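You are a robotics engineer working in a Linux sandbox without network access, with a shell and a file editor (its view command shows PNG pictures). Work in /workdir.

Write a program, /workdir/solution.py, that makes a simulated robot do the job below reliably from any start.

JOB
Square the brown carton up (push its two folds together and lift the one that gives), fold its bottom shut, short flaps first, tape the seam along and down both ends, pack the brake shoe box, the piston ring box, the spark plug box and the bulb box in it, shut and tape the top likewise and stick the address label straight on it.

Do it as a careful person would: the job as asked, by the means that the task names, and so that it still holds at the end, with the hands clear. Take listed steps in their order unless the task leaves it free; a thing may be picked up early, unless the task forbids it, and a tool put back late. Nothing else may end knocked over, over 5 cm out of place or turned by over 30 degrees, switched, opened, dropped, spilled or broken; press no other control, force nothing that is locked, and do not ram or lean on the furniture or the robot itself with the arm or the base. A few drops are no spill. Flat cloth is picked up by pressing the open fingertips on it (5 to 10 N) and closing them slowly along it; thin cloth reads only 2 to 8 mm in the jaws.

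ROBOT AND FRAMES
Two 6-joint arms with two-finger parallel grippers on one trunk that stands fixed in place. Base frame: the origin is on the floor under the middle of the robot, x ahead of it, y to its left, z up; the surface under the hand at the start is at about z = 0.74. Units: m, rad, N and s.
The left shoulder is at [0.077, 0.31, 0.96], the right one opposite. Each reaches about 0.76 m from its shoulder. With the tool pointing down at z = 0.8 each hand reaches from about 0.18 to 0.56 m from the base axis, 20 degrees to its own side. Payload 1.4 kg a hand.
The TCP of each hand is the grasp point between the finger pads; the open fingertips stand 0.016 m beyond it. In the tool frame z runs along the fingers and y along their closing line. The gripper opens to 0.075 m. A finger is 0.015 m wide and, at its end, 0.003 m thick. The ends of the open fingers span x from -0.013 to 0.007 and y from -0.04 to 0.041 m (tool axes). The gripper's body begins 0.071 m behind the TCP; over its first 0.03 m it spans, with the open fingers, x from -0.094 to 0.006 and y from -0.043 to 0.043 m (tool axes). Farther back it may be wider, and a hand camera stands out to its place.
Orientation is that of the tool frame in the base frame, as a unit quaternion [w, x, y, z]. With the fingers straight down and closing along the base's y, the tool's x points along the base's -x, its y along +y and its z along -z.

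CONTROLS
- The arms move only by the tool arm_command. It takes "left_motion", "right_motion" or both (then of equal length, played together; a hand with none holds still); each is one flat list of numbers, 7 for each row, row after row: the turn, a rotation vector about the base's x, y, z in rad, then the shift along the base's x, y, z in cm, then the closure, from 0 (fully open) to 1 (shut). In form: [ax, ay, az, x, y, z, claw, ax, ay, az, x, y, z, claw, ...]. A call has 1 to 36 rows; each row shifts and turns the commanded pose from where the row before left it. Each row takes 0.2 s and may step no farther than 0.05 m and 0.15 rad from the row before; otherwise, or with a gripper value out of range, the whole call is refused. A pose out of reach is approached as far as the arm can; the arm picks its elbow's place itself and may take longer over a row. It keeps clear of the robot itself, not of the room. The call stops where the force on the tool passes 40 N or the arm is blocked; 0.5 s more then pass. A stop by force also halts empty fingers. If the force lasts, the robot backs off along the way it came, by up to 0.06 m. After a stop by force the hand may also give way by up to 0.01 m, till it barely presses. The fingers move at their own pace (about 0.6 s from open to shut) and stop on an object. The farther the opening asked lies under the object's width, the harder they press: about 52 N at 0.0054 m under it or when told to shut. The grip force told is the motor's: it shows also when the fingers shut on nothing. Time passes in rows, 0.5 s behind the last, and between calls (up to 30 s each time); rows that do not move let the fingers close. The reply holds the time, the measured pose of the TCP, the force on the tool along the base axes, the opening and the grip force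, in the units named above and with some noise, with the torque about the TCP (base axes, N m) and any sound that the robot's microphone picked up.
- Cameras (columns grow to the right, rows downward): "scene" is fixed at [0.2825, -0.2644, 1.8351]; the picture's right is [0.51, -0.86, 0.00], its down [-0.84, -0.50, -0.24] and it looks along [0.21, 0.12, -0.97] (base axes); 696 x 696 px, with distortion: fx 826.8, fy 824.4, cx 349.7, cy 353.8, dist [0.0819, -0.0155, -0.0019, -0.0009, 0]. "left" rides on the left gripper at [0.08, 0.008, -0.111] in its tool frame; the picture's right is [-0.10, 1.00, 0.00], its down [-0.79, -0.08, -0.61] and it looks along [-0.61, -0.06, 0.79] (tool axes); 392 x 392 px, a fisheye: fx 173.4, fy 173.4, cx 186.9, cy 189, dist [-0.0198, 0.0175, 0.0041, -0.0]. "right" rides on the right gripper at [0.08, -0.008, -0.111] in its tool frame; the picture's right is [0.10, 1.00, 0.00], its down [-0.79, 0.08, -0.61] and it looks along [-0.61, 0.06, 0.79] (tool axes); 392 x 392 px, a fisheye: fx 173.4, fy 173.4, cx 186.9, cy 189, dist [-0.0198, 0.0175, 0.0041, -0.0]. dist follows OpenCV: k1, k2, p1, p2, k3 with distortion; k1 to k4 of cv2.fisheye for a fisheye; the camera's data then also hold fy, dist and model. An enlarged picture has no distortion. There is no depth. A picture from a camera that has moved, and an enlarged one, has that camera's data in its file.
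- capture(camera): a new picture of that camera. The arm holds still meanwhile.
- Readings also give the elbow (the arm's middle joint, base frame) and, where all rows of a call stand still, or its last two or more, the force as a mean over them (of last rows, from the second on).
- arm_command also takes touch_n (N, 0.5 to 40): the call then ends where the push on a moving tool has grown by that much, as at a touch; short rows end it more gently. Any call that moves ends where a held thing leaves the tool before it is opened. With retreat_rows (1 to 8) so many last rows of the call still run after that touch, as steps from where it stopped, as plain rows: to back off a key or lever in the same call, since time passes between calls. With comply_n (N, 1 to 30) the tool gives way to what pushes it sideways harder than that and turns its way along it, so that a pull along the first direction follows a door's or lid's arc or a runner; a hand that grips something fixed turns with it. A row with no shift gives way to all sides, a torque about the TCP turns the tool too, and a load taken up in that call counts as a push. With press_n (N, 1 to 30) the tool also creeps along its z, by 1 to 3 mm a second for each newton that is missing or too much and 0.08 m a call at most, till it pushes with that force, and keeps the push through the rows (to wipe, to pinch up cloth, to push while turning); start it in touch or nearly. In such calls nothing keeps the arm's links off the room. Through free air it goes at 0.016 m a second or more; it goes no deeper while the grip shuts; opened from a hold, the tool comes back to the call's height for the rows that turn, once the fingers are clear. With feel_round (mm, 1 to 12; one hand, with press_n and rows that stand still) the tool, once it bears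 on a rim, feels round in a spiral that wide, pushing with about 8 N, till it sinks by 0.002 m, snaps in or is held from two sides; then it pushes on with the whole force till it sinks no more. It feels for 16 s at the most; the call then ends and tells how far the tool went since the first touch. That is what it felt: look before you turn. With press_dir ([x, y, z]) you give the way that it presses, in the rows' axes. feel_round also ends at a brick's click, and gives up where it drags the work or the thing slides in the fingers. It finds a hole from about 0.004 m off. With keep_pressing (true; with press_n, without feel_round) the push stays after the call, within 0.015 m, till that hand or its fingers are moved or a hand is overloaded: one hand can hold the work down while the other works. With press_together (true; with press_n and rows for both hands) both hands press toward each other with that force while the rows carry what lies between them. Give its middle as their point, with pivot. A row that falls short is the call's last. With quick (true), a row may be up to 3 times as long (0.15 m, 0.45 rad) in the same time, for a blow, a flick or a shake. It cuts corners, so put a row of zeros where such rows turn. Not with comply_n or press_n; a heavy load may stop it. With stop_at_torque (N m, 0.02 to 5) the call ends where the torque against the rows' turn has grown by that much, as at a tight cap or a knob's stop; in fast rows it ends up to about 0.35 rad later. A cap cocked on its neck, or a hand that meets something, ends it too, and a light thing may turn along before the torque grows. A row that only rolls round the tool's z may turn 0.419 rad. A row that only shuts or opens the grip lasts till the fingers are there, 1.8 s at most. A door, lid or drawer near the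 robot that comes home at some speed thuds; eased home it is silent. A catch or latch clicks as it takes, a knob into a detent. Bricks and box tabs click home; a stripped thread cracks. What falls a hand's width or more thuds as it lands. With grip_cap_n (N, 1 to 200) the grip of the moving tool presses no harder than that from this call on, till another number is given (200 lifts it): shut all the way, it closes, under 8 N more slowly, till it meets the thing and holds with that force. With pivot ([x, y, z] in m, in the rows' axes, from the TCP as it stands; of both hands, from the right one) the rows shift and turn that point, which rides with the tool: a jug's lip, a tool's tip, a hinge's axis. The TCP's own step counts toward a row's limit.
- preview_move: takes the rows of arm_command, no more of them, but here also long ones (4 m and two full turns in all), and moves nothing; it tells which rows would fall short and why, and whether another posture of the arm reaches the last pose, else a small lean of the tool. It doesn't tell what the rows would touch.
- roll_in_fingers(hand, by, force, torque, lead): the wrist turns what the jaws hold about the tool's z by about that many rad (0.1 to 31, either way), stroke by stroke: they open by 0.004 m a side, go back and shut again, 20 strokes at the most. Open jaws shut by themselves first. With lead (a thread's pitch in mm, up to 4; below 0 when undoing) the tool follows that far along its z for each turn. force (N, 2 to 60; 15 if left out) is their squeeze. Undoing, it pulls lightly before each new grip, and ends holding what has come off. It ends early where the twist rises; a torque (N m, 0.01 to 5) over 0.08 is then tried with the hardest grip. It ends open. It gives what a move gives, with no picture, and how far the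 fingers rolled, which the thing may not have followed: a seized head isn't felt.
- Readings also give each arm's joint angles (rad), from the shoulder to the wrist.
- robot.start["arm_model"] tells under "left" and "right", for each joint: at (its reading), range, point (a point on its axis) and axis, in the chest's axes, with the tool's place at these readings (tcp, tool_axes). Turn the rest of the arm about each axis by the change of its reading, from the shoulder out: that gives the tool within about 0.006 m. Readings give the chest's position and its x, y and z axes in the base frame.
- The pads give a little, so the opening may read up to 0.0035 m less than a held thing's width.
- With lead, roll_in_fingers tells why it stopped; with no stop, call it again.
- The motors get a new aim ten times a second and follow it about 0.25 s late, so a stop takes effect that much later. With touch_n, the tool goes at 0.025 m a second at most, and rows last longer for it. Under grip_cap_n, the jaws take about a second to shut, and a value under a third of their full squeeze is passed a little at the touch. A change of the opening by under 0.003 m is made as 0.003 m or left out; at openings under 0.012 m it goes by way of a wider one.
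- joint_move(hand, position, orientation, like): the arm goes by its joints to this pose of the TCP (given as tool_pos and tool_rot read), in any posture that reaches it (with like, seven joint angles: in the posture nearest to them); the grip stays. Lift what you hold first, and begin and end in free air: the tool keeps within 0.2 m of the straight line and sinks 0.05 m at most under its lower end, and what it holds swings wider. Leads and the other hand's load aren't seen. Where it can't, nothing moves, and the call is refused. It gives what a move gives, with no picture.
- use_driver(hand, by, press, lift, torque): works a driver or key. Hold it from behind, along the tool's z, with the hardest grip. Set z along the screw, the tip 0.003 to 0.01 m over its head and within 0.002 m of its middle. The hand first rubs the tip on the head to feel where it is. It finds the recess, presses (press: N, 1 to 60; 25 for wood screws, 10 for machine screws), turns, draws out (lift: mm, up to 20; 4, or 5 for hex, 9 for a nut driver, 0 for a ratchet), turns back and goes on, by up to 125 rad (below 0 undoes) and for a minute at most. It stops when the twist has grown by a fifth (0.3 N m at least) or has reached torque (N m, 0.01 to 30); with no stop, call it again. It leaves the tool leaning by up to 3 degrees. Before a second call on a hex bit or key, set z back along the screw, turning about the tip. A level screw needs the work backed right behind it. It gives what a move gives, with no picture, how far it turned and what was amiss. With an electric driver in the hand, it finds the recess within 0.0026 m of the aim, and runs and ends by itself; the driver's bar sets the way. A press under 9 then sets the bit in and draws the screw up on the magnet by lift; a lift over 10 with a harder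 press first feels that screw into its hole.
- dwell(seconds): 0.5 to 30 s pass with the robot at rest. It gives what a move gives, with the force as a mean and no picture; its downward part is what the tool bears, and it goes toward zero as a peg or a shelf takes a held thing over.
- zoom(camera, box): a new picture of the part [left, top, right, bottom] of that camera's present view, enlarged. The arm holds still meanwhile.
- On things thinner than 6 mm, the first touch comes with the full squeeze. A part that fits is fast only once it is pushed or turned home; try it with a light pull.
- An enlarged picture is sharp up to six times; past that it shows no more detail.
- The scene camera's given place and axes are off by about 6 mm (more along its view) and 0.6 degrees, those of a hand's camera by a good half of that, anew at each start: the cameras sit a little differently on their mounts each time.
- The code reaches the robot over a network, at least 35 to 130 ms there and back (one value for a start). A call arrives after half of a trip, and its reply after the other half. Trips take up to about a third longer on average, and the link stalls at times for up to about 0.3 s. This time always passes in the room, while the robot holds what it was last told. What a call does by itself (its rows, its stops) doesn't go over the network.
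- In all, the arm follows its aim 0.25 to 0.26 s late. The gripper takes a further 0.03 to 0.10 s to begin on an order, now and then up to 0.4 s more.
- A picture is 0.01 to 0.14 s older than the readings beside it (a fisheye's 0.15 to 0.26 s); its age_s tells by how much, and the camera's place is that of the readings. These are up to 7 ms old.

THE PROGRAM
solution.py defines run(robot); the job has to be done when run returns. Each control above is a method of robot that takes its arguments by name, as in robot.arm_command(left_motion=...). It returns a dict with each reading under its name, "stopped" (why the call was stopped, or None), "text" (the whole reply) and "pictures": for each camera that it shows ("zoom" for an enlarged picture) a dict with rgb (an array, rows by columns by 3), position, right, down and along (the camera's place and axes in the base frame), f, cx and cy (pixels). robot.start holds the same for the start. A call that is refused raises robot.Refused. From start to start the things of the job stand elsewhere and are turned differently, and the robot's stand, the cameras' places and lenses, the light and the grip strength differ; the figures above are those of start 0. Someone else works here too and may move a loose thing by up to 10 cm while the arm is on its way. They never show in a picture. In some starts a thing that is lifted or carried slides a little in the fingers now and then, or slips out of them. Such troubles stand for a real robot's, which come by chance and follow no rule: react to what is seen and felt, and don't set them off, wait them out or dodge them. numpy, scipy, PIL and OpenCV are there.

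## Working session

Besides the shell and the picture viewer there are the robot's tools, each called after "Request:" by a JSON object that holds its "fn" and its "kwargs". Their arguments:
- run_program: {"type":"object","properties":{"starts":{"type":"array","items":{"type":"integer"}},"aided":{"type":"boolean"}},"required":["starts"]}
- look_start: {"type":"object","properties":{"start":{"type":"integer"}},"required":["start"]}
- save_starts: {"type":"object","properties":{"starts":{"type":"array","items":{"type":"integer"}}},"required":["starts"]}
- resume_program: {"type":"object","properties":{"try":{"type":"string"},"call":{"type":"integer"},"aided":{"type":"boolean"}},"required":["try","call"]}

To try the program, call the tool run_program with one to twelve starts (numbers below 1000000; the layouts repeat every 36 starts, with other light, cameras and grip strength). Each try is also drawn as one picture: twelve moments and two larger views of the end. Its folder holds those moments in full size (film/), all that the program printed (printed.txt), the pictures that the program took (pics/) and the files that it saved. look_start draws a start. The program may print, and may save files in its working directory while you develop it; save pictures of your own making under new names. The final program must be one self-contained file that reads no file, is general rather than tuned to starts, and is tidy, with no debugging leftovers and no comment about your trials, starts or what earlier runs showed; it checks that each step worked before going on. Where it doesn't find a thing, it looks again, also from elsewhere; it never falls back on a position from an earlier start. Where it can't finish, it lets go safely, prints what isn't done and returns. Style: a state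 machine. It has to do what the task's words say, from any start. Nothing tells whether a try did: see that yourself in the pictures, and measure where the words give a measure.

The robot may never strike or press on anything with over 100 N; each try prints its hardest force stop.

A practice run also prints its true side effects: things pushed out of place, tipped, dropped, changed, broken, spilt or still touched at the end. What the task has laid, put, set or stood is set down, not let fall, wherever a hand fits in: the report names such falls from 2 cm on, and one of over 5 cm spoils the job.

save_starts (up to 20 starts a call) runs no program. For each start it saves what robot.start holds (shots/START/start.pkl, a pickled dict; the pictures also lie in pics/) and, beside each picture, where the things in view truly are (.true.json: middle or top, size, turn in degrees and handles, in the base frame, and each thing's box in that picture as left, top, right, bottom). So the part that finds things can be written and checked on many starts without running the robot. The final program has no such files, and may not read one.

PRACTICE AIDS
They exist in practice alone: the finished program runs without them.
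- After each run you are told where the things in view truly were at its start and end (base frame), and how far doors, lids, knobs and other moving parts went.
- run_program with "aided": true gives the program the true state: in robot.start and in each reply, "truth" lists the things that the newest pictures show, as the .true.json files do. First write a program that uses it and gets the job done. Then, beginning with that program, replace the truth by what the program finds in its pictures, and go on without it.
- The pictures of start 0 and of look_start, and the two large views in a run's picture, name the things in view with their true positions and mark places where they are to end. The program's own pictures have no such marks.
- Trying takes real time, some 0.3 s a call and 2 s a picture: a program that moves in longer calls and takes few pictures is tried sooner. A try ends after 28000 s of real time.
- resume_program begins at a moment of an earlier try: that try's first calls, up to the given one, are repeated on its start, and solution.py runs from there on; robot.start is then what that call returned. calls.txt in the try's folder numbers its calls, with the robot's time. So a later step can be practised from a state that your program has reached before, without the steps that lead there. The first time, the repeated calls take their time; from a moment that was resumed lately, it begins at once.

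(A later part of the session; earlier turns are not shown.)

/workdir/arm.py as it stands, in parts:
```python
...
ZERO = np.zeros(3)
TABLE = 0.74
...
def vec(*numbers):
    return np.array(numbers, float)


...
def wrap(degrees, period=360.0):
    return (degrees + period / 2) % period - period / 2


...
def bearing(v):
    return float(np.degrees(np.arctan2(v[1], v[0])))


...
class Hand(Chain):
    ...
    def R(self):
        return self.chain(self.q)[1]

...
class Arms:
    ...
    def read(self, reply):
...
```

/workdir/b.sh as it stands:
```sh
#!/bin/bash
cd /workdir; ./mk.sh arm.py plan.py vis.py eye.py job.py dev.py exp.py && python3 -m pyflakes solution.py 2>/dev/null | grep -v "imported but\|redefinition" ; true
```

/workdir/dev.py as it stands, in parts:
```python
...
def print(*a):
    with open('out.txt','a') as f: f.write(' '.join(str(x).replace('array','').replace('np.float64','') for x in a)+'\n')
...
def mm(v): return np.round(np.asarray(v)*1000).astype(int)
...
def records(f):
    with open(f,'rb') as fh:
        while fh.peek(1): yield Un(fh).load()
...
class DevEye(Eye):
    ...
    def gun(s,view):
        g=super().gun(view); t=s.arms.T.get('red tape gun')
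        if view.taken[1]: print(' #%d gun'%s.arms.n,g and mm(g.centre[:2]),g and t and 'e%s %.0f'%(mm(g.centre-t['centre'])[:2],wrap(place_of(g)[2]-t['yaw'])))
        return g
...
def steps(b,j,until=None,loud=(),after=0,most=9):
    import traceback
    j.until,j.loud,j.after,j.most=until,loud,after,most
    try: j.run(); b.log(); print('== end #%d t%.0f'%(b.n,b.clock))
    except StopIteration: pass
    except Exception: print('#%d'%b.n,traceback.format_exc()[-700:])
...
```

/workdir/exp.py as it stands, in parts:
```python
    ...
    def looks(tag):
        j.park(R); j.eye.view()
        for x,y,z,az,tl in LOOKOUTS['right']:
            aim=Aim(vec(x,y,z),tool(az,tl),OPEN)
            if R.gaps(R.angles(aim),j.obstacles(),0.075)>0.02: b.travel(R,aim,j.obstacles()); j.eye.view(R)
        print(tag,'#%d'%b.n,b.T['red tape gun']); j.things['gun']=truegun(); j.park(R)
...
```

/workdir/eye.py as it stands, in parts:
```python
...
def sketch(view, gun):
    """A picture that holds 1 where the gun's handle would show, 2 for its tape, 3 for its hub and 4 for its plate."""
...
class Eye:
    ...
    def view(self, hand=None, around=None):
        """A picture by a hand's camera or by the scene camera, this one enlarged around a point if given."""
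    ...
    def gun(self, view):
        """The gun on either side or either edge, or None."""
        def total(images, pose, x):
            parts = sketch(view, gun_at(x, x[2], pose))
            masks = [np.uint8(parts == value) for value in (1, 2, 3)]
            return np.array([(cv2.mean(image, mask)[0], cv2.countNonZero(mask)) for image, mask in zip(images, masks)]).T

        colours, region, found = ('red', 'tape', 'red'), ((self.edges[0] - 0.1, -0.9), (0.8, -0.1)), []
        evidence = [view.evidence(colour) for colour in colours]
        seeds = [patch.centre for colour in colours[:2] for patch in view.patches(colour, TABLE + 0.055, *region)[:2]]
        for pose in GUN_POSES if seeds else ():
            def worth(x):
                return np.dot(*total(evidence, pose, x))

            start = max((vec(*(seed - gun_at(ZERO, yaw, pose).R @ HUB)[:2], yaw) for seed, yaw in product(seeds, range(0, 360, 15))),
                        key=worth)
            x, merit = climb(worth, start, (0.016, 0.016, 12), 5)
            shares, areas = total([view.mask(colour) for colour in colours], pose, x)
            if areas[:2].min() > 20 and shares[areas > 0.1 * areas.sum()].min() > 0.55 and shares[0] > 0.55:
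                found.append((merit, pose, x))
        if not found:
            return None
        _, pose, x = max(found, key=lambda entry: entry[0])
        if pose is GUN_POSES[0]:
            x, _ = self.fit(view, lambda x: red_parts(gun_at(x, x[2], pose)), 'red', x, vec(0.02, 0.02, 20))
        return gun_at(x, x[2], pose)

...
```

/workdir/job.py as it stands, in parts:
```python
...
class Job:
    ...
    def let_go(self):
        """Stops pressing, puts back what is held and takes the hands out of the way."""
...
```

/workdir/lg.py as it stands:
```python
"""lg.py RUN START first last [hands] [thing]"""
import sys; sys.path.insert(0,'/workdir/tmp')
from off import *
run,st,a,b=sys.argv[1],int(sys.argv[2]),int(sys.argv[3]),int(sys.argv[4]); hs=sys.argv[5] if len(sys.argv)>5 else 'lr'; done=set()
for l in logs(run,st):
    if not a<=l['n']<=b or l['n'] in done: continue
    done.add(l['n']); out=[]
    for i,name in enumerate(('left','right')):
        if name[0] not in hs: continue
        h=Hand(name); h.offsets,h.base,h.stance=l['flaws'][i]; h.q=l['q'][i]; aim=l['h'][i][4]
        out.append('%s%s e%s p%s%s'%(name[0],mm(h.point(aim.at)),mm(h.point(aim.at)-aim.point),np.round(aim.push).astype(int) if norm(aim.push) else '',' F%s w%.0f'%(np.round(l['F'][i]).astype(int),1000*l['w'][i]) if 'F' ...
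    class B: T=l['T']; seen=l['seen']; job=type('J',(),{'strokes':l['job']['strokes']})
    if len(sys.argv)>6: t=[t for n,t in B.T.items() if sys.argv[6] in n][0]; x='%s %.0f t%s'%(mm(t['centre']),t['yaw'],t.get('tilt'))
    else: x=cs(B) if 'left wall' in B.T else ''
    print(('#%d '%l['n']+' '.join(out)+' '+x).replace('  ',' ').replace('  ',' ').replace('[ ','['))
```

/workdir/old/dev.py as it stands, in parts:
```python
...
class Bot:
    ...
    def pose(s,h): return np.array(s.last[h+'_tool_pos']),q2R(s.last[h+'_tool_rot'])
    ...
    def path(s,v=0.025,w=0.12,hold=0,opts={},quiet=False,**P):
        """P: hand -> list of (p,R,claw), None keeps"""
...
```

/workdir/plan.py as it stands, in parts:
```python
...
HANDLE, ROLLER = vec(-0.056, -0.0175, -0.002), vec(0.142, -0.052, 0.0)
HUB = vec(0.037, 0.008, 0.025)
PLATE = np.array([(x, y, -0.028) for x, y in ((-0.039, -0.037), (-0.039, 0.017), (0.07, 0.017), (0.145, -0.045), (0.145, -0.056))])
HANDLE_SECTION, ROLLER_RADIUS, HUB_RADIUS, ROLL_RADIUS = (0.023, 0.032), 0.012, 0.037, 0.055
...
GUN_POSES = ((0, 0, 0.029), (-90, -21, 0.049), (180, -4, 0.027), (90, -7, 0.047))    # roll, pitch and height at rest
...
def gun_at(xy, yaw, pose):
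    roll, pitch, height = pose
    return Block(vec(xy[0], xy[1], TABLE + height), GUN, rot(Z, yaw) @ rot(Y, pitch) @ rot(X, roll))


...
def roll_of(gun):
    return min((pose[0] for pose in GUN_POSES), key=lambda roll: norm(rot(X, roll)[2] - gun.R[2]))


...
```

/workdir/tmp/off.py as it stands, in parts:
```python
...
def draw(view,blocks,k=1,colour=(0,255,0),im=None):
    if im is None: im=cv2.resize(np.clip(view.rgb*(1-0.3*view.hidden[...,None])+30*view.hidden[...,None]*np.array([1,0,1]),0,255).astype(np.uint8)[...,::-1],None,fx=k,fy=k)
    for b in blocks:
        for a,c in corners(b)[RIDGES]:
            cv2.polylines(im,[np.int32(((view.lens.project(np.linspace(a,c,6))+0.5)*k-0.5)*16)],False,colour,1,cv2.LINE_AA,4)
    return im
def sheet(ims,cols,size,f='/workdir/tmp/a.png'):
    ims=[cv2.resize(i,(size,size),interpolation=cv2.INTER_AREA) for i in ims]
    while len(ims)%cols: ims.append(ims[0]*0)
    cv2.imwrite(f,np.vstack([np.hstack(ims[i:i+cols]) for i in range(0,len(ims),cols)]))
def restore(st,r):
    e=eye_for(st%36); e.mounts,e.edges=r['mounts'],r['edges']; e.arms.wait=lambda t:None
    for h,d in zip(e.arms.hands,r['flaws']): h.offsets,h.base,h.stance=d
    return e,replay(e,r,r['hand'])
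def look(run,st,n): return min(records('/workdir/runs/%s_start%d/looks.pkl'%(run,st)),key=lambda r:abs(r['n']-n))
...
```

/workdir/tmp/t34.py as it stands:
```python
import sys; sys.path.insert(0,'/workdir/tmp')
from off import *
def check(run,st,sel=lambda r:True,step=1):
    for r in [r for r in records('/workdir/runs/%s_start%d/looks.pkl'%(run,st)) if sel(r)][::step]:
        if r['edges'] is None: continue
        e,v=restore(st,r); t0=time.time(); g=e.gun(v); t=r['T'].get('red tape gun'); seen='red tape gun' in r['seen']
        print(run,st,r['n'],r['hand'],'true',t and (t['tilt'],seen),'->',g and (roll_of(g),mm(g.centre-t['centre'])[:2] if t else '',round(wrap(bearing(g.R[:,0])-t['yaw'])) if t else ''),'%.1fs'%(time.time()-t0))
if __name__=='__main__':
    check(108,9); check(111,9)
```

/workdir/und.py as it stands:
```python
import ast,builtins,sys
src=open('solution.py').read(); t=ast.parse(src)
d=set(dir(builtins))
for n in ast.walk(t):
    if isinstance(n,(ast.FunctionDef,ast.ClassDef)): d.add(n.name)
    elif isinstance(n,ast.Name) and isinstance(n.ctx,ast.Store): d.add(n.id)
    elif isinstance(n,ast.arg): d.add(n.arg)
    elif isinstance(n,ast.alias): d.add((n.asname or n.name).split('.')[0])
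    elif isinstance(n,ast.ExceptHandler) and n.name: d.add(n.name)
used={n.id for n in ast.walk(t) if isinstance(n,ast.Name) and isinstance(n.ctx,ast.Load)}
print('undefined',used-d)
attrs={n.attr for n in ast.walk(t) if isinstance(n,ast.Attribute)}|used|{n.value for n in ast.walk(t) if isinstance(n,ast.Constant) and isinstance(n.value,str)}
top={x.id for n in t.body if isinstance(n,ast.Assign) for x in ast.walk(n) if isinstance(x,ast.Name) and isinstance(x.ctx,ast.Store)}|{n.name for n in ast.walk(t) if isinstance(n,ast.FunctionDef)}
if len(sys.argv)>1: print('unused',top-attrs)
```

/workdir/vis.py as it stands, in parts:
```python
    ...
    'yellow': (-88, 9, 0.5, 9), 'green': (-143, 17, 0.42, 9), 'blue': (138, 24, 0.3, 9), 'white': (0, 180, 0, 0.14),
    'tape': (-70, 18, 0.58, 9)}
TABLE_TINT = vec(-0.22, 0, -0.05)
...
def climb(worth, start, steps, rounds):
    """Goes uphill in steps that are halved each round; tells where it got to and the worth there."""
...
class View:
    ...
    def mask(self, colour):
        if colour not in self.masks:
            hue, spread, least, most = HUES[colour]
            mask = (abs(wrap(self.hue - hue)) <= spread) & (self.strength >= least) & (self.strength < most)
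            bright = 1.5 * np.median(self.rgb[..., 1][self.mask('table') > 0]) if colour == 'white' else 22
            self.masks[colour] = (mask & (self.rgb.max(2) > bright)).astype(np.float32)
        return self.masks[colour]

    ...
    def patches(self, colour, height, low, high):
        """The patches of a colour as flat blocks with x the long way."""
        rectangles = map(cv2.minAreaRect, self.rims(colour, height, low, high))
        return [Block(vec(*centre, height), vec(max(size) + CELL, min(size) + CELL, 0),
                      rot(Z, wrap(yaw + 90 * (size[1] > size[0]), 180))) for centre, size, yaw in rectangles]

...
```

View /workdir/tmp/a.png

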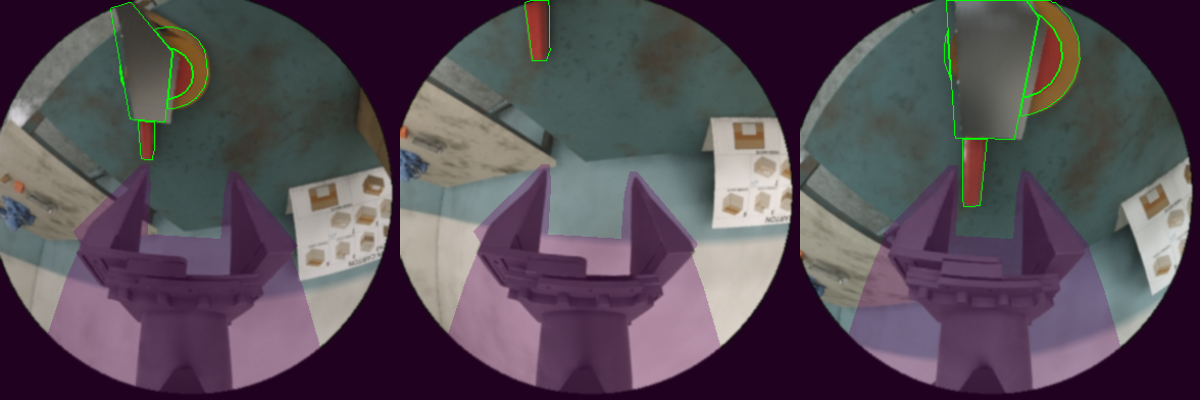

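```bash
cd /workdir && python3 - <<'E'
p=open('plan.py').read()
p=p.replace("(-0.039, 0.017), (0.07, 0.017)","(-0.039, 0.021), (0.07, 0.021)")
open('plan.py','w').write(p)
e=open('eye.py').read()
e=e.replace("""            start = max((vec(*(seed - gun_at(ZERO, yaw, pose).R @ HUB)[:2], yaw) for seed, yaw in product(seeds, range(0, 360, 15))),
                        key=worth)
""","""            bare = HUB + 0.025 * Y * (pose[0] == 180)
            start = max((vec(*(seed - gun_at(ZERO, yaw, pose).R @ bare)[:2], yaw)
                         for seed, yaw in product(seeds, range(0, 360, 15))), key=worth)
""")
e=e.replace("if areas[:2].min() > 20 and shares[areas > 0.1 * areas.sum()].min() > 0.55 and shares[0] > 0.55:","if areas[:2].min() > 20 and min(shares[0], np.average(shares[1:], weights=areas[1:])) > 0.6:")
open('eye.py','w').write(e)
E
cat > tmp/t36.py <<'E'
from t34 import *
import sys
if sys.argv[1]=='a':
    check(111,9,lambda r:r['n']>460)
    for st in (0,1,2,6,11,14): check(107,st,lambda r:r['state'] in ('survey','gun_back') or r['state']=='tape' and r['hand'],2)
else:
    for st in (15,17,18,21,23): check(107,st,lambda r:r['state'] in ('survey','gun_back') or r['state']=='tape' and r['hand'],2)
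E
cd tmp; (python3 t36.py a > a.txt & python3 t36.py b > b.txt; wait); cat a.txt b.txt | sed 's/array//; s/true//' | awk '{printf "%s%s", $0, (NR%2?"  |  ":"\n")}'
```

```text
111 9 461 None  (176, True) -> (180, ([-10,  -1]), -2) 1.3s  |  111 9 464 right  (176, True) -> (180, ([-10,   0]), 0) 1.1s
111 9 467 right  (176, True) -> (180, ([-10,   1]), 0) 1.0s  |  111 9 470 right  (176, True) -> None 0.7s
111 9 473 right  (176, False) -> None 1.2s  |  111 9 480 right  (176, True) -> (180, ([-10,   1]), 0) 1.4s
107 0 61 None  (0, True) -> (0, ([1, 2]), 2) 1.7s  |  107 0 228 right  (0, True) -> (0, ([-2, -1]), 0) 0.8s
107 0 518 right  (0, True) -> (0, ([-1,  2]), 2) 0.8s  |  107 0 646 None  (0, True) -> (0, ([0, 3]), 2) 1.5s
107 0 671 None  (0, True) -> (0, ([1, 2]), 1) 1.6s  |  107 1 61 None  None -> (0, '', '') 2.0s
107 1 276 right  (0, True) -> (0, ([ 0, -8]), 1) 1.2s  |  107 1 642 right  (0, True) -> (0, ([ 0, -6]), 1) 1.4s
107 1 784 None  (0, True) -> (0, ([-1, -5]), 1) 2.5s  |  107 1 812 None  (0, False) -> (0, ([ 0, -4]), 1) 2.4s
107 2 61 None  (0, True) -> (0, ([-3, -7]), 0) 1.9s  |  107 2 316 right  (0, True) -> (0, ([ -3, -12]), 1) 1.0s
107 2 669 right  (0, True) -> (0, ([ -4, -12]), 1) 0.9s  |  107 2 717 right  (0, True) -> None 1.2s
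107 6 61 None  (0, True) -> (0, ([-2,  2]), 0) 2.3s  |  107 11 61 None  (0, True) -> None 1.9s
107 11 277 right  (0, True) -> (0, ([ 0, -7]), 1) 1.0s  |  107 11 574 right  (0, True) -> (0, ([-1, -8]), 0) 1.1s
107 11 713 None  (0, True) -> (0, ([-5, -5]), 1) 2.1s  |  107 11 741 None  (0, True) -> None 1.5s
107 14 61 None  (0, True) -> (0, ([-12,   3]), 0) 2.1s  |  107 14 255 right  (0, True) -> (0, ([-12,  -2]), 1) 1.4s
107 14 559 right  (0, True) -> (0, ([-13,  -3]), 1) 1.1s  |  107 14 687 None  (0, True) -> (0, ([-13,   2]), 1) 1.7s
107 14 710 None  (0, True) -> (0, ([-12,   2]), 1) 2.1s  |  107 15 61 None  (0, True) -> (0, ([ 1, -7]), 1) 1.8s
107 15 368 right  (0, False) -> (0, ([  2, -14]), 0) 1.0s  |  107 15 461 right  (0, True) -> (0, ([ -2, -13]), 0) 1.3s
107 17 61 None  (0, True) -> (0, ([-16,   3]), 2) 2.1s  |  107 17 254 right  (0, True) -> (0, ([-13,   1]), 0) 1.5s
107 17 519 right  (0, True) -> (0, ([-14,   0]), 1) 1.0s  |  107 17 647 None  (0, True) -> (0, ([-18,   3]), 0) 1.6s
107 17 669 None  (0, True) -> (0, ([-17,   3]), 1) 2.1s  |  107 18 61 None  None -> (0, '', '') 1.8s
107 18 224 right  (0, True) -> (0, ([8, 5]), 0) 1.4s  |  107 18 508 right  (0, True) -> (0, ([10,  9]), 1) 1.3s
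107 18 639 None  (0, True) -> (0, ([ 7, 12]), 1) 2.5s  |  107 18 668 None  (0, False) -> (0, ([ 7, 12]), 1) 2.5s
107 21 61 None  None -> (0, '', '') 1.9s  |  107 21 227 right  (0, False) -> (0, ([-5,  6]), 1) 1.3s
107 21 551 right  (0, True) -> (0, ([-7,  6]), 1) 1.1s  |  107 21 679 None  (0, False) -> (0, ([-6,  9]), 0) 1.9s
107 21 709 None  (0, False) -> (0, ([-6,  9]), 1) 3.2s  |  107 23 61 None  (0, True) -> None 2.1s
107 23 68 right  (0, True) -> (0, ([-5,  1]), 1) 1.0s  |  107 23 428 right  (0, True) -> (0, ([-6, -2]), 1) 1.2s
107 23 742 right  (0, True) -> (0, ([-7, -3]), 0) 1.6s  |  107 23 792 right  (0, True) -> None 1.3s
```

```bash
cd /workdir && grep -h "gun" runs/107_start2/out.txt runs/107_start23/out.txt | tr '\n' ';' | cut -c1-900; echo; grep -n "== clear\|== label" runs/107_start11/out.txt; cat > tmp/t35.py <<'E'
import sys; sys.path.insert(0,'/workdir/tmp')
from off import *
ims=[]
for st,n in ((2,717),(11,61),(11,741),(23,61),(23,792)):
    r=look(107,st,n); e,v=restore(st,r); t=r['T']['red tape gun']; g=gun_at(np.array(t['centre'])+vec(-.004,-.005,0),t['yaw'],GUN_POSES[0]); s=sketch(v,g)
    print(n,[(round(float(v.mask(c)[s==k].mean()),2),int((s==k).sum())) for k,c in ((1,'red'),(2,'tape'),(3,'red'))],np.percentile(v.hue[s==2],(10,50,90)) if (s==2).any() else '',np.percentile(v.strength[s==2],(10,50,90)) if (s==2).any() else '')
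    im=draw(v,[],1)
    for k in (1,2,3,4): cv2.drawContours(im,cv2.findContours(np.uint8(s==k),1,1)[0],-1,(0,255,0),1)
    ims.append(im if v.shape[0]<500 else im[:300,350:650])
sheet(ims,5,300)
E
python3 tmp/t35.py
```

```text
 #228 gun [ 539 -597] e[-2 -9] 0; #316 gun [ 403 -485] e[ -2 -12] 1; #585 gun [ 408 -479] e[ -3 -12] 0; #669 gun [ 409 -481] e[ -4 -12] 1;== gun_back #710 t1453 r42; #717 gun [ 414 -474] e[-1 -5] 1; #68 gun [ 380 -695] e[-4  1] 1; #346 gun [ 379 -700] e[-5 -4] 1; #428 gun [ 403 -485] e[-7 -2] 1; #649 gun [ 406 -482] e[-6 -3] 0; #742 gun [ 406 -486] e[-7 -4] -0;== gun_back #783 t1687 r49; #792 gun [ 410 -478] e[-3  1] 0;

8:== clear #64 t145 r6
108:== label #744 t1591 r45
717 [(0.76, 4696), (0.65, 2802), (0.82, 594)] [-66.318 -58.769 -46.998] [0.418 0.86  0.995]
61 [(nan, 0), (0.86, 1905), (0.79, 269)] [-72.686 -69.692 -60.017] [0.489 0.861 1.036]
741 [(nan, 0), (0.86, 1905), (0.83, 269)] [-72.687 -69.618 -60.019] [0.495 0.865 1.026]
61 [(nan, 0), (0.73, 2788), (0.83, 1186)] [-73.668 -69.728 -58.194] [0.202 0.853 1.006]
792 [(0.85, 3495), (0.73, 2441), (0.8, 1215)] [-64.434 -60.173 -46.495] [0.449 0.787 0.972]
```

View /workdir/tmp/a.png

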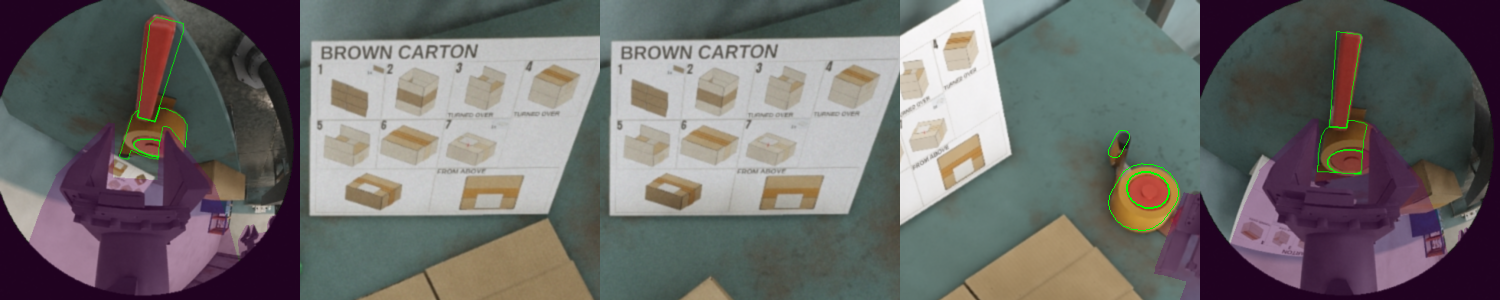

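```bash
cd /workdir && python3 - <<'E'
v=open('vis.py').read()
v=v.replace("'tape': (-70, 18, 0.58, 9)","'tape': (-65, 23, 0.55, 9)")
open('vis.py','w').write(v)
e=open('eye.py').read()
a=e.index("        colours, region, found = ('red'"); b=e.index("            x, merit = climb(")
e=e[:a]+'''        colours, region, found = ('red', 'tape', 'red'), ((self.edges[0] - 0.1, -0.9), (0.8, -0.1)), []
        evidence = [view.evidence(colour) for colour in colours]
        seeds = [patch.centre for colour in colours[:2] for patch in view.patches(colour, TABLE + 0.045, *region)[:2]]
        for pose in GUN_POSES if seeds else ():
            def worth(x):
                return np.dot(*total(evidence, pose, x))

            parts = HUB + 0.025 * Y * (pose[0] == 180), HANDLE - 0.04 * X
            start = max((vec(*(seed - gun_at(ZERO, yaw, pose).R @ part)[:2], yaw)
                         for seed, part, yaw in product(seeds, parts, range(0, 360, 15))), key=worth)
'''+e[b:]
open('eye.py','w').write(e)
E
cat > tmp/t36.py <<'E'
from t34 import *
import sys,io,contextlib
def run(sts):
    for st in sts:
        for r in records('/workdir/runs/107_start%d/looks.pkl'%st):
            if r['edges'] is None or not (r['state'] in ('tape','gun_back','survey') and r['hand']=='right'): continue
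            e,v=restore(st,r); g=e.gun(v); t=r['T'].get('red tape gun')
            print('%d#%d:%s'%(st,r['n'],g and '%d,%s,%d'%(roll_of(g),str(mm(g.centre-t['centre'])[:2]).replace(' ','_'),round(wrap(bearing(g.R[:,0])-t['yaw'])))),end=' ')
        print()
if sys.argv[1]=='a': check(111,9,lambda r:r['n']>440); run((0,1,2,9,11))
else: run((14,15,17,18,21,23))
E
cd tmp; (python3 t36.py a > a.txt & python3 t36.py b > b.txt; wait); cat a.txt b.txt | sed 's/array//; s/true//; s/__*/ /g'
```

```text
111 9 444 None  (90, True) -> (-90, ([-13,   2]), 0) 2.6s
111 9 447 right  (90, True) -> (-90, ([-10,   3]), 0) 1.8s
111 9 450 right  (90, True) -> (-90, ([-11,   3]), 0) 1.5s
111 9 453 right  (90, True) -> (-90, ([-14,   0]), -1) 1.5s
111 9 456 right  (90, False) -> None 1.2s
111 9 461 None  (176, True) -> (180, ([-12,   0]), -1) 2.3s
111 9 464 right  (176, True) -> (180, ([-9,  1]), 0) 1.3s
111 9 467 right  (176, True) -> (180, ([-10,   1]), 0) 1.2s
111 9 470 right  (176, True) -> None 0.8s
111 9 473 right  (176, False) -> None 1.1s
111 9 480 right  (176, True) -> (180, ([-11,   0]), 0) 1.9s
0#205:0,[0 3],2 0#228:0,[-2 -1],0 0#307:0,[0 2],1 0#518:0,[-1 2],2 0#601:0,[0 2],1 0#655:0,[1 5],1 
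1#253:0,[ 6 -7],1 1#276:0,[ 0 -8],1 1#365:0,[ 1 -6],1 1#642:0,[ 0 -6],1 1#739:0,[ 1 -6],1 1#793:0,[-1 -7],2 
2#228:0,[-2 -9],0 2#316:0,[ -3 -12],1 2#585:0,[ -3 -12],0 2#669:0,[ -4 -12],1 2#717:0,[-5 -9],1 
9#193:0,[-4 -1],-1 9#209:0,[-9 -3],0 9#300:0,[-8 0],1 9#323:-90,[-11 2],0 
11#64:0,[ 0 -2],1 11#277:0,[ 0 -7],1 11#366:0,[-1 -7],1 11#574:0,[-1 -8],0 11#668:0,[-2 -7],1 11#722:0,[-5 -8],2 11#744:0,[-1 -3],1 
14#232:0,[-10 -1],1 14#255:0,[-12 -2],1 14#346:0,[-13 -4],1 14#559:0,[-13 -3],1 14#645:0,[-14 -4],0 14#693:0,[-14 -2],1 
15#326:0,[ 6 -11],0 15#368:0,[ 2 -14],0 15#376:0,[ -5 -13],0 15#461:0,[ -2 -13],0 
17#235:0,[-8 1],0 17#254:0,[-13 1],0 17#337:0,[-13 2],1 17#519:0,[-14 0],1 17#603:0,[-13 2],1 17#653:0,[-11 5],1 
18#201:0,[ 8 15],3 18#224:0,[8 5],0 18#307:0,[9 6],1 18#508:0,[10 9],1 18#592:0,[10 9],1 18#647:0,[ 4 11],3 
21#223:0,[-9 3],0 21#227:0,[-5 6],1 21#326:0,[-7 7],1 21#551:0,[-7 7],1 21#635:0,[-7 8],1 21#688:0,[-4 11],1 
23#68:0,[-5 1],1 23#346:0,[-5 -5],1 23#428:0,[-6 -2],0 23#649:0,[-6 -3],0 23#742:0,[-7 -3],0 23#792:0,[-8 -2],1 
```

```bash
cd /workdir && cat > exp.py <<'E'
def run(robot):
    b,j=start(robot); j.until,j.loud,j.after,j.most=None,(),0,9
    j.let_go(); j.setbacks=1; steps(b,j,until='tip',most=4)
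E
sed -i "s/if view.taken\[1\]: print(' #%d gun'%s.arms.n,g and mm(g.centre\[:2\]),/if view.taken[1] or g and roll_of(g): print(' #%d gun'%s.arms.n,g and roll_of(g),g and mm(g.centre[:2]),/" dev.py; ./b.sh; python3 und.py x
```

```text
undefined set()
unused {'true_label', 'true_block', 'first_state', 'persistent_load', 'persistent_id'}
```

Request:
{"fn": "resume_program", "kwargs": {"try": "111_start9", "call": 485, "aided": true}}

```text
start 9: the program ran to its end; ended at 1385 s after 190 calls; force stops 0; side effects: none; picture: runs/112_start9/film.png
truly, at the start (base frame, m): brown carton middle [0.401, -0.091, 0.742], turned -82.0 degrees; brake shoe box middle [0.304, 0.188, 0.758], turned 19.0 degrees; brown carton inside top [0.357, -0.097, 0.828], turned -82.0 degrees; piston ring box middle [0.451, 0.114, 0.75], turned 153.0 degrees; spark plug box middle [0.601, 0.076, 0.752], turned 138.0 degrees; bulb box middle [0.353, 0.315, 0.759], turned 66.0 degrees; address label middle [0.587, 0.205, 0.815], turned -85.0 degrees; brown carton left bottom flap middle [0.307, -0.069, 0.749], turned to 0.0 degrees (shut 90.0, open 0.0); brown carton front bottom flap middle [0.308, -0.104, 0.742], turned to 0.0 degrees (shut 90.0, open 0.0); brown carton left wall middle [0.396, -0.056, 0.749], turned to 2.0 degrees (shut 90.0, open 0.0); brown carton back bottom flap middle [0.333, -0.273, 0.752], turned to 0.0 degrees (shut 90.0, open 0.0); brown carton back wall middle [0.425, -0.259, 0.752], turned to 178.0 degrees (shut 90.0, open 0.0); brown carton left top flap middle [0.485, -0.043, 0.749], turned to 0.0 degrees (shut 90.0, open 0.0); brown carton front top flap middle [0.494, -0.077, 0.742], turned to 0.0 degrees (shut 90.0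, open 0.0); brown carton back top flap middle [0.518, -0.245, 0.752], turned to 0.0 degrees (shut 90.0, open 0.0)
truly, at the end (base frame, m): brown carton middle [0.516, -0.105, 0.876], turned 95.0 degrees; brake shoe box middle [0.304, 0.188, 0.758], turned 19.0 degrees; brown carton inside top [0.429, -0.113, 0.921], turned 95.0 degrees; piston ring box middle [0.449, 0.378, 0.75], turned -168.0 degrees; spark plug box middle [0.445, 0.278, 0.752], turned 177.0 degrees; bulb box middle [0.353, 0.315, 0.759], turned 66.0 degrees; address label middle [0.587, 0.205, 0.815], turned -85.0 degrees; red tape gun middle [0.412, -0.479, 0.769], turned 42.0 degrees; brown carton left wall middle [0.44, -0.233, 0.876], turned to 89.3 degrees (shut 90.0, open 0.0); brown carton left bottom flap middle [0.437, -0.19, 0.923], turned to 90.0 degrees (shut 90.0, open 0.0); brown carton left top flap middle [0.44, -0.233, 0.787], turned to -0.2 degrees (shut 90.0, open 0.0); brown carton back wall middle [0.343, -0.118, 0.876], turned to 90.7 degrees (shut 90.0, open 0.0); brown carton back bottom flap middle [0.386, -0.115, 0.927], turned to 90.3 degrees (shut 90.0, open 0.0)
truly, parts that move: brown carton left bottom flap turns from 90 (shut) to 0 (open) degrees: 0 at the start, 0 to 90 on the way, 90 at the end; brown carton front bottom flap turns from 90 (shut) to 0 (open) degrees: 0 at the start, 0 to 90.3 on the way, 90.3 at the end; brown carton left wall turns from 90 (shut) to 0 (open) degrees: 2 at the start, 2 to 89.3 on the way, 89.3 at the end; brown carton back bottom flap turns from 90 (shut) to 0 (open) degrees: 0 at the start, 0 to 90.3 on the way, 90.3 at the end; brown carton back wall turns from 90 (shut) to 0 (open) degrees: 178 at the start, 90.7 to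 178 on the way, 90.7 at the end; brown carton left top flap turns from 90 (shut) to 0 (open) degrees: 0 at the start, -0.2 to 0 on the way, -0.2 at the end; brown carton front top flap turns from 90 (shut) to 0 (open) degrees: 0 at the start, 0 to 0 on the way, 0 at the end; brown carton back top flap turns from 90 (shut) to 0 (open) degrees: 0 at the start, -1.6 to 0 on the way, -0.8 at the end
```

```bash
cd /workdir && cut -c1-220 runs/112_start9/out.txt
```

```text
resumed 111_start9 485 tape dt 0.00 d 0.080
 #505 B[ 412 -111] y7 90/90/90/90 q0.9 1.0 e[-8  1] -0 C [ 419 -112  876] y187 p0 
== tape #505 t1074 r4
 #507 B[ 412 -111] y7 90/90/90/90 q1.0 1.0 e[-8  1] -1 C [ 419 -112  876] y187 p0 
 #509 B[ 412 -111] y7 90/90/90/90 q0.9 1.0 e[-8  1] -1 C [ 419 -112  876] y187 p0 
 #513 gun 180 [ 321 -582] e[-11   0] 0
  #519 stopped in row 4 (right hand): the held thing left the tool; [-0.  1.  4.] [-1. -0.  1.]
tape: a move was cut short: stopped in row 4 (right hand): the held thing left the tool; the commanded pose is now the measured one
 #528 B[ 416 -111] y6 90/90/90/90 q0.9 1.0 e[-8  0] -1 C [ 423 -111  876] y187 p0 
== tape #528 t1118 r5
 #530 B[ 416 -110] y6 90/90/90/90 q0.9 1.0 e[-7  1] -1 C [ 423 -111  876] y186 p0 
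 #532 B[ 416 -110] y6 90/90/90/90 q1.0 1.0 e[-7  1] -1 C [ 423 -111  876] y186 p0 
 #533 gun 180 [ 324 -591] e[-12   1] -0
 #537 gun 180 [ 327 -592] e[-9  0] 0
 #556 gun -90 [ 480 -483] e[-11   0] -1
 #569 gun 0 [ 522 -378] e[-9  1] 0
 #597 gun 0 [ 395 -485] e[-9 -3] -0
  #606 stopped in row 4 (right hand): the held thing left the tool; [-1.  0.  4.] [-0. -1. -0.]
tape: a move was cut short: stopped in row 4 (right hand): the held thing left the tool; the commanded pose is now the measured one
 #615 B[ 420 -111] y5 90/90/90/90 q0.9 1.0 e[-8  1] -0 C [ 428 -111  876] y185 p0 
== tape #615 t1277 r11
 #617 B[ 421 -110] y4 90/90/90/90 q0.9 1.0 e[-8  1] -1 C [ 428 -111  876] y185 p0 
 #619 B[ 421 -110] y5 90/90/90/90 q0.9 1.0 e[-8  1] -1 C [ 429 -111  876] y185 p0 
 #629 gun 0 [ 405 -512] e[-10  -2] -0
  rips 3 early -0.001 roller [-170    8   -6] lean -60 side -1 2
  rips 7 early -0.004 roller [28 12 48] lean -40 side -3 2
  #663 heard: snap
 #675 B[ 421 -111] y5 90/90/90/90 q0.8 1.0 e[-8  0] -0 C [ 429 -112  876] y185 p0 
== tip #675 t1385 r14
```

```bash
cd /workdir && python3 lg.py 112 9 515 520 r "red tape gun" | cut -c1-200; python3 lg.py 112 9 599 607 r "red tape gun" | cut -c1-200;  python3 lg.py 107 9 301 307 r "red tape gun" | cut -c1-200; python3 lg.py 107 15 368 374 r "red tape gun" | cut -c1-200; grep -c "left the tool" runs/10[0-7]_start*/out.txt | grep -v ":0"; grep -h "left the tool" runs/*/out.txt | grep "#" | cut -c1-70 | sort | uniq -c | sort -k2 | head -40
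```

```text
#515 r[359 -630 769] e[1 -2 4] p F[-1 0 1] w60 [332 -582 767] 146 t176
#516 r[358 -629 766] e[0 -1 0] p F[0 -1 2] w60 [332 -582 767] 146 t176
#517 r[358 -629 765] e[0 -1 0] p F[1 0 2] w60 [332 -582 767] 146 t176
#518 r[358 -629 765] e[0 -1 0] p F[-1 0 5] w22 [331 -583 769] 147 t172
#519 r[354 -622 818] e[0 0 0] p F[-1 0 1] w0 [336 -592 767] 143 t176
#520 r[354 -622 818] e[0 0 0] p F[-1 0 -1] w0 [336 -592 767] 143 t176
#599 r[365 -533 766] e[-2 3 -1] p F[0 1 2] w60 [404 -482 769] 43 t0
#600 r[367 -538 769] e[1 -3 2] p F[-1 3 2] w60 [404 -482 769] 43 t0
#601 r[367 -538 769] e[0 -2 2] p F[-2 4 1] w60 [404 -482 769] 43 t0
#602 r[365 -533 765] e[-1 3 -2] p F[0 -1 0] w60 [404 -482 769] 43 t0
#603 r[365 -533 765] e[-1 3 -2] p F[0 -1 1] w60 [404 -482 769] 43 t0
#604 r[368 -540 769] e[2 -4 2] p F[-2 4 1] w60 [404 -482 769] 43 t0
#605 r[366 -538 770] e[0 -3 3] p F[-1 1 4] w22 [405 -484 770] 44 t3
#606 r[377 -536 825] e[0 0 0] p F[0 -1 0] w0 [415 -510 769] 45 t0
#607 r[377 -536 825] e[0 0 0] p F[0 0 0] w0 [415 -510 769] 45 t0
#301 r[374 -531 768] e[-3 3 1] p F[0 0 2] w60 [414 -483 769] 42 t0
#302 r[375 -532 768] e[-2 2 1] p F[0 -1 2] w60 [414 -483 769] 42 t0
#303 r[376 -532 768] e[-1 2 1] p F[-2 0 6] w22 [412 -480 770] 43 t3
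#304 r[378 -533 827] e[1 1 0] p F[0 0 -5] w22 [414 -482 824] 43 t6
#305 r[421 -282 861] e[-9 4 -4] p F[3 -3 -2] w22 [448 -375 981] 95 t92
#306 r[459 -368 1057] e[0 0 0] p F[0 -1 0] w0 [448 -375 981] 95 t92
#307 r[459 -368 1057] e[0 0 0] p F[0 0 1] w0 [448 -375 981] 95 t92
#368 r[352 -553 918] e[2 -3 -2] p F[-2 3 -1] w75 [290 -789 769] 2 t0
#369 r[244 -821 834] e[0 1 7] p F[-1 9 0] w60 [290 -789 769] 2 t0
#370 r[244 -822 834] e[1 1 7] p F[-1 9 0] w60 [290 -789 769] 2 t0
#371 r[244 -825 827] e[1 -2 0] p F[1 0 1] w60 [290 -789 769] 2 t0
#372 r[244 -825 825] e[1 -3 -2] p F[0 4 2] w60 [290 -789 769] 2 t0
#373 r[244 -822 828] e[1 1 1] p F[0 8 0] w60 [290 -789 769] 2 t0
#374 r[244 -821 828] e[0 1 1] p F[0 8 0] w60 [290 -789 769] 2 t0
runs/103_start26/out.txt:3
runs/106_start0/out.txt:2
runs/107_start15/out.txt:2
runs/107_start23/out.txt:2
runs/107_start9/out.txt:2
      1   #103 stopped in row 3 (left hand): the held thing left the tool;  [-
      1   #265 stopped in row 3 (right hand): the held thing left the tool; [-
      1   #266 stopped in row 1 (right hand): the held thing left the tool; [-
      1   #306 stopped in row 1 (right hand): the held thing left the tool; [0
      1   #333 stopped in row 5 (right hand): the held thing left the tool; [0
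      1   #406 stopped in row 3 (left hand): the held thing left the tool;  [-
      1   #430 stopped in row 36 (right hand): the held thing left the tool [0
      1   #485 stopped in row 20 (right hand): the held thing left the tool [1
      1   #519 stopped in row 4 (right hand): the held thing left the tool; [-
      1   #606 stopped in row 4 (right hand): the held thing left the tool; [-
```

```bash
cd /workdir && cat > exp.py <<'E'
def run(robot):
    b,j=start(robot); steps(b,j,until='tape',most=3)
E
./b.sh; for s in 11 15 6; do grep "^==" runs/107_start$s/out.txt | head -12 | tr '\n' ' '; echo; done
```

```text
== calibrate #0 t0 r0 == survey #60 t109 r6 == clear #64 t145 r6 == square #121 t242 r9 == stand #160 t329 r11 == short_flaps #172 t370 r12 == long_flaps #189 t419 r14 == long_flaps #219 t485 r16 == long_flaps #246 t535 r17 == tape #267 t580 r18 == turn #318 t669 r20 == tape #358 t790 r23 
== calibrate #0 t0 r0 == survey #60 t102 r6 == clear #61 t102 r6 == square #144 t284 r10 == stand #183 t372 r12 == short_flaps #195 t411 r14 == long_flaps #212 t459 r15 == long_flaps #242 t527 r17 == long_flaps #271 t580 r18 == long_flaps #300 t637 r19 == tape #321 t679 r20 == tape #342 t714 r21 
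== calibrate #0 t0 r0 == survey #60 t100 r5 == clear #61 t100 r6 == clear #158 t300 r11 == square #181 t343 r12 == stand #220 t434 r14 == short_flaps #232 t470 r15 == short_flaps #258 t530 r17 == short_flaps #311 t684 r19 == short_flaps #364 t836 r23 == short_flaps #417 t989 r26 == short_flaps #470 t1141 r30 
```

Request:
{"fn": "resume_program", "kwargs": {"try": "107_start11", "call": 189, "aided": true}}

```text
start 11: the program ran to its end; ended at 581 s after 80 calls; force stops 0; side effects: spares carton back bottom is still touched; spares carton front bottom is still touched; picture: runs/113_start11/film.png
truly, at the start (base frame, m): brown carton middle [0.4, -0.171, 0.742], turned -82.0 degrees; brake shoe box middle [0.468, 0.074, 0.758], turned 110.0 degrees; brown carton inside top [0.356, -0.177, 0.828], turned -82.0 degrees; piston ring box middle [0.33, 0.227, 0.75], turned 51.0 degrees; spark plug box middle [0.465, 0.208, 0.752], turned -60.0 degrees; bulb box middle [0.625, 0.037, 0.759], turned -157.0 degrees; address label middle [0.63, 0.155, 0.815], turned -57.0 degrees; brown carton front bottom flap middle [0.307, -0.184, 0.742], turned to 0.0 degrees (shut 90.0, open 0.0); brown carton left bottom flap middle [0.306, -0.149, 0.749], turned to 0.0 degrees (shut 90.0, open 0.0); brown carton left wall middle [0.395, -0.136, 0.749], turned to 2.0 degrees (shut 90.0, open 0.0); brown carton back bottom flap middle [0.331, -0.352, 0.752], turned to 0.0 degrees (shut 90.0, open 0.0); brown carton back wall middle [0.424, -0.339, 0.752], turned to 178.0 degrees (shut 90.0, open 0.0); brown carton left top flap middle [0.484, -0.124, 0.749], turned to 0.0 degrees (shut 90.0, open 0.0); brown carton front top flap middle [0.493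, -0.158, 0.742], turned to 0.0 degrees (shut 90.0, open 0.0); brown carton back top flap middle [0.517, -0.326, 0.752], turned to 0.0 degrees (shut 90.0, open 0.0); leaflet middle [0.733, -0.264, 0.873], turned -105.0 degrees
truly, at the end (base frame, m): brown carton middle [0.288, -0.141, 0.876], turned -71.0 degrees; brake shoe box middle [0.426, 0.334, 0.758], turned -174.0 degrees; brown carton inside top [0.37, -0.113, 0.921], turned -71.0 degrees; piston ring box middle [0.33, 0.227, 0.75], turned 51.0 degrees; spark plug box middle [0.465, 0.208, 0.752], turned -60.0 degrees; bulb box middle [0.396, 0.146, 0.759], turned 157.0 degrees; address label middle [0.63, 0.155, 0.815], turned -57.0 degrees; brown carton left bottom flap middle [0.344, -0.042, 0.923], turned to 90.0 degrees (shut 90.0, open 0.0); brown carton left wall middle [0.331, -0.001, 0.876], turned to 87.8 degrees (shut 90.0, open 0.0); brown carton back bottom flap middle [0.413, -0.104, 0.927], turned to 90.3 degrees (shut 90.0, open 0.0); brown carton front bottom flap middle [0.329, -0.127, 0.927], turned to 90.3 degrees (shut 90.0, open 0.0); brown carton back wall middle [0.454, -0.09, 0.876], turned to 92.2 degrees (shut 90.0, open 0.0); brown carton left top flap middle [0.331, -0.001, 0.786], turned to 1.0 degrees (shut 90.0, open 0.0); brown carton right bottom flap middle [0.399, -0.19, 0.923], turned to 90.0 degrees (shut 90.0, open 0.0); brown carton back top flap middle [0.457, -0.089, 0.783], turned to -4.4 degrees (shut 90.0, open 0.0); brown carton front top flap middle [0.292, -0.14, 0.783], turned to 5.2 degrees (shut 90.0, open 0.0)
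truly, parts that move: brown carton front bottom flap turns from 90 (shut) to 0 (open) degrees: 0 at the start, 0 to 90.3 on the way, 90.3 at the end; brown carton left bottom flap turns from 90 (shut) to 0 (open) degrees: 0 at the start, 0 to 128.1 on the way, 90 at the end; brown carton left wall turns from 90 (shut) to 0 (open) degrees: 2 at the start, 2 to 135 on the way, 87.8 at the end; brown carton back bottom flap turns from 90 (shut) to 0 (open) degrees: 0 at the start, -6.7 to 90.3 on the way, 90.3 at the end; brown carton back wall turns from 90 (shut) to 0 (open) degrees: 178 at the start, 45 to 178 on the way, 92.2 at the end; brown carton left top flap turns from 90 (shut) to 0 (open) degrees: 0 at the start, 0 to 2.1 on the way, 1 at the end; brown carton front top flap turns from 90 (shut) to 0 (open) degrees: 0 at the start, -2.4 to 10.8 on the way, 5.2 at the end; brown carton back top flap turns from 90 (shut) to 0 (open) degrees: 0 at the start, -10 to 2.3 on the way, -4.4 at the end
```

Request:
{"fn": "resume_program", "kwargs": {"try": "107_start15", "call": 212, "aided": true}}

```text
start 15: the program ran to its end; ended at 570 s after 51 calls; force stops 0; side effects: spares carton back bottom is still touched; spares carton front bottom is still touched; picture: runs/114_start15/film.png
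truly, at the start (base frame, m): brown carton middle [0.285, -0.199, 0.742], turned -72.0 degrees; brake shoe box middle [0.463, -0.038, 0.758], turned -20.0 degrees; brown carton inside top [0.243, -0.213, 0.828], turned -72.0 degrees; piston ring box middle [0.329, 0.172, 0.75], turned -23.0 degrees; spark plug box middle [0.625, -0.027, 0.752], turned 113.0 degrees; bulb box middle [0.28, 0.03, 0.759], turned 119.0 degrees; address label middle [0.522, 0.143, 0.815], turned -66.0 degrees; brown carton left wall middle [0.275, -0.165, 0.749], turned to 2.0 degrees (shut 90.0, open 0.0); brown carton back wall middle [0.338, -0.36, 0.752], turned to 178.0 degrees (shut 90.0, open 0.0); brown carton front bottom flap middle [0.196, -0.228, 0.742], turned to 0.0 degrees (shut 90.0, open 0.0); brown carton left bottom flap middle [0.189, -0.193, 0.749], turned to 0.0 degrees (shut 90.0, open 0.0); brown carton front top flap middle [0.375, -0.17, 0.742], turned to 0.0 degrees (shut 90.0, open 0.0); brown carton back bottom flap middle [0.249, -0.389, 0.752], turned to 0.0 degrees (shut 90.0, open 0.0); brown carton left top flap middle [0.36, -0.138, 0.749], turned to 0.0 degrees (shut 90.0, open 0.0); brown carton back top flap middle [0.427, -0.331, 0.752], turned to 0.0 degrees (shut 90.0, open 0.0); label feeder middle [0.546, 0.154, 0.777], turned -66.0 degrees
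truly, at the end (base frame, m): brown carton middle [0.297, -0.141, 0.876], turned -71.0 degrees; brake shoe box middle [0.544, 0.302, 0.758], turned -6.0 degrees; brown carton inside top [0.379, -0.113, 0.921], turned -71.0 degrees; piston ring box middle [0.329, 0.172, 0.75], turned -23.0 degrees; spark plug box middle [0.395, 0.227, 0.752], turned 168.0 degrees; bulb box middle [0.421, 0.3, 0.759], turned 179.0 degrees; address label middle [0.534, 0.228, 0.815], turned -91.0 degrees; brown carton left bottom flap middle [0.354, -0.039, 0.923], turned to 90.0 degrees (shut 90.0, open 0.0); brown carton left wall middle [0.34, 0.002, 0.876], turned to 90.1 degrees (shut 90.0, open 0.0); brown carton back bottom flap middle [0.42, -0.099, 0.927], turned to 90.3 degrees (shut 90.0, open 0.0); brown carton front bottom flap middle [0.338, -0.127, 0.927], turned to 90.3 degrees (shut 90.0, open 0.0); brown carton back wall middle [0.461, -0.085, 0.876], turned to 89.9 degrees (shut 90.0, open 0.0); brown carton left top flap middle [0.341, 0.002, 0.786], turned to 1.1 degrees (shut 90.0, open 0.0); brown carton right bottom flap middle [0.404, -0.188, 0.923], turned to 90.0 degrees (shut 90.0, open 0.0); brown carton back top flap middle [0.464, -0.084, 0.783], turned to -3.6 degrees (shut 90.0, open 0.0); brown carton front top flap middle [0.302, -0.14, 0.782], turned to 6.5 degrees (shut 90.0, open 0.0)
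truly, parts that move: brown carton left wall turns from 90 (shut) to 0 (open) degrees: 2 at the start, 2 to 135 on the way, 90.1 at the end; brown carton back wall turns from 90 (shut) to 0 (open) degrees: 178 at the start, 45 to 178 on the way, 89.9 at the end; brown carton front bottom flap turns from 90 (shut) to 0 (open) degrees: 0 at the start, -0.2 to 90.3 on the way, 90.3 at the end; brown carton left bottom flap turns from 90 (shut) to 0 (open) degrees: 0 at the start, 0 to 127.4 on the way, 90 at the end; brown carton front top flap turns from 90 (shut) to 0 (open) degrees: 0 at the start, -1.3 to 6.6 on the way, 6.5 at the end; brown carton back bottom flap turns from 90 (shut) to 0 (open) degrees: 0 at the start, -8 to 90.3 on the way, 90.3 at the end; brown carton left top flap turns from 90 (shut) to 0 (open) degrees: 0 at the start, 0 to 4.2 on the way, 1.1 at the end; brown carton back top flap turns from 90 (shut) to 0 (open) degrees: 0 at the start, -3.9 to 3.2 on the way, -3.6 at the end
```

Request:
{"fn": "resume_program", "kwargs": {"try": "107_start6", "call": 232, "aided": true}}

```text
start 6: the program ran to its end; ended at 651 s after 73 calls; force stops 1, the hardest at 42 N; side effects: spares carton back bottom is still touched; spares carton front bottom is still touched; picture: runs/115_start6/film.png
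truly, at the start (base frame, m): brown carton middle [0.384, -0.311, 0.742], turned -72.0 degrees; brake shoe box middle [0.353, -0.092, 0.758], turned -44.0 degrees; brown carton inside top [0.341, -0.324, 0.828], turned -72.0 degrees; piston ring box middle [0.501, -0.019, 0.75], turned 92.0 degrees; spark plug box middle [0.431, 0.093, 0.752], turned 150.0 degrees; bulb box middle [0.594, -0.031, 0.759], turned 157.0 degrees; address label middle [0.574, 0.128, 0.815], turned -75.0 degrees; brown carton left bottom flap middle [0.287, -0.305, 0.749], turned to 0.0 degrees (shut 90.0, open 0.0); brown carton left wall middle [0.373, -0.277, 0.749], turned to 2.0 degrees (shut 90.0, open 0.0); brown carton front bottom flap middle [0.295, -0.34, 0.742], turned to 0.0 degrees (shut 90.0, open 0.0); brown carton left top flap middle [0.458, -0.249, 0.749], turned to 0.0 degrees (shut 90.0, open 0.0); brown carton front top flap middle [0.473, -0.281, 0.742], turned to 0.0 degrees (shut 90.0, open 0.0); brown carton back bottom flap middle [0.347, -0.501, 0.752], turned to 0.0 degrees (shut 90.0, open 0.0); brown carton back wall middle [0.437, -0.472, 0.752], turned to 178.0 degrees (shut 90.0, open 0.0); brown carton back top flap middle [0.526, -0.443, 0.752], turned to 0.0 degrees (shut 90.0, open 0.0); label feeder middle [0.599, 0.135, 0.777], turned -75.0 degrees
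truly, at the end (base frame, m): brown carton middle [0.326, -0.16, 0.876], turned -68.0 degrees; brake shoe box middle [0.353, 0.164, 0.758], turned -24.0 degrees; brown carton inside top [0.407, -0.128, 0.921], turned -68.0 degrees; piston ring box middle [0.494, 0.235, 0.75], turned 82.0 degrees; spark plug box middle [0.398, 0.246, 0.752], turned 173.0 degrees; bulb box middle [0.474, 0.139, 0.759], turned -162.0 degrees; address label middle [0.575, 0.132, 0.815], turned -79.0 degrees; brown carton left bottom flap middle [0.378, -0.051, 0.923], turned to 90.0 degrees (shut 90.0, open 0.0); brown carton left wall middle [0.36, -0.012, 0.876], turned to 92.1 degrees (shut 90.0, open 0.0); brown carton front bottom flap middle [0.366, -0.144, 0.927], turned to 90.2 degrees (shut 90.0, open 0.0); brown carton back bottom flap middle [0.445, -0.106, 0.927], turned to 90.3 degrees (shut 90.0, open 0.0); brown carton back wall middle [0.485, -0.09, 0.876], turned to 87.9 degrees (shut 90.0, open 0.0); brown carton left top flap middle [0.36, -0.013, 0.786], turned to 1.1 degrees (shut 90.0, open 0.0); brown carton right bottom flap middle [0.433, -0.199, 0.923], turned to 90.0 degrees (shut 90.0, open 0.0); brown carton front top flap middle [0.326, -0.16, 0.783], turned to -0.0 degrees (shut 90.0, open 0.0); brown carton back top flap middle [0.483, -0.09, 0.783], turned to 2.3 degrees (shut 90.0, open 0.0)
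truly, parts that move: brown carton left bottom flap turns from 90 (shut) to 0 (open) degrees: 0 at the start, 0 to 131.5 on the way, 90 at the end; brown carton left wall turns from 90 (shut) to 0 (open) degrees: 2 at the start, 2 to 135 on the way, 92.1 at the end; brown carton front bottom flap turns from 90 (shut) to 0 (open) degrees: 0 at the start, -1.7 to 90.3 on the way, 90.2 at the end; brown carton left top flap turns from 90 (shut) to 0 (open) degrees: 0 at the start, 0 to 3.5 on the way, 1.1 at the end; brown carton front top flap turns from 90 (shut) to 0 (open) degrees: 0 at the start, -5.7 to 12.2 on the way, -0 at the end; brown carton back bottom flap turns from 90 (shut) to 0 (open) degrees: 0 at the start, -7.1 to 90.3 on the way, 90.3 at the end; brown carton back wall turns from 90 (shut) to 0 (open) degrees: 178 at the start, 45 to 178 on the way, 87.9 at the end; brown carton back top flap turns from 90 (shut) to 0 (open) degrees: 0 at the start, -0.5 to 8 on the way, 2.3 at the end
```

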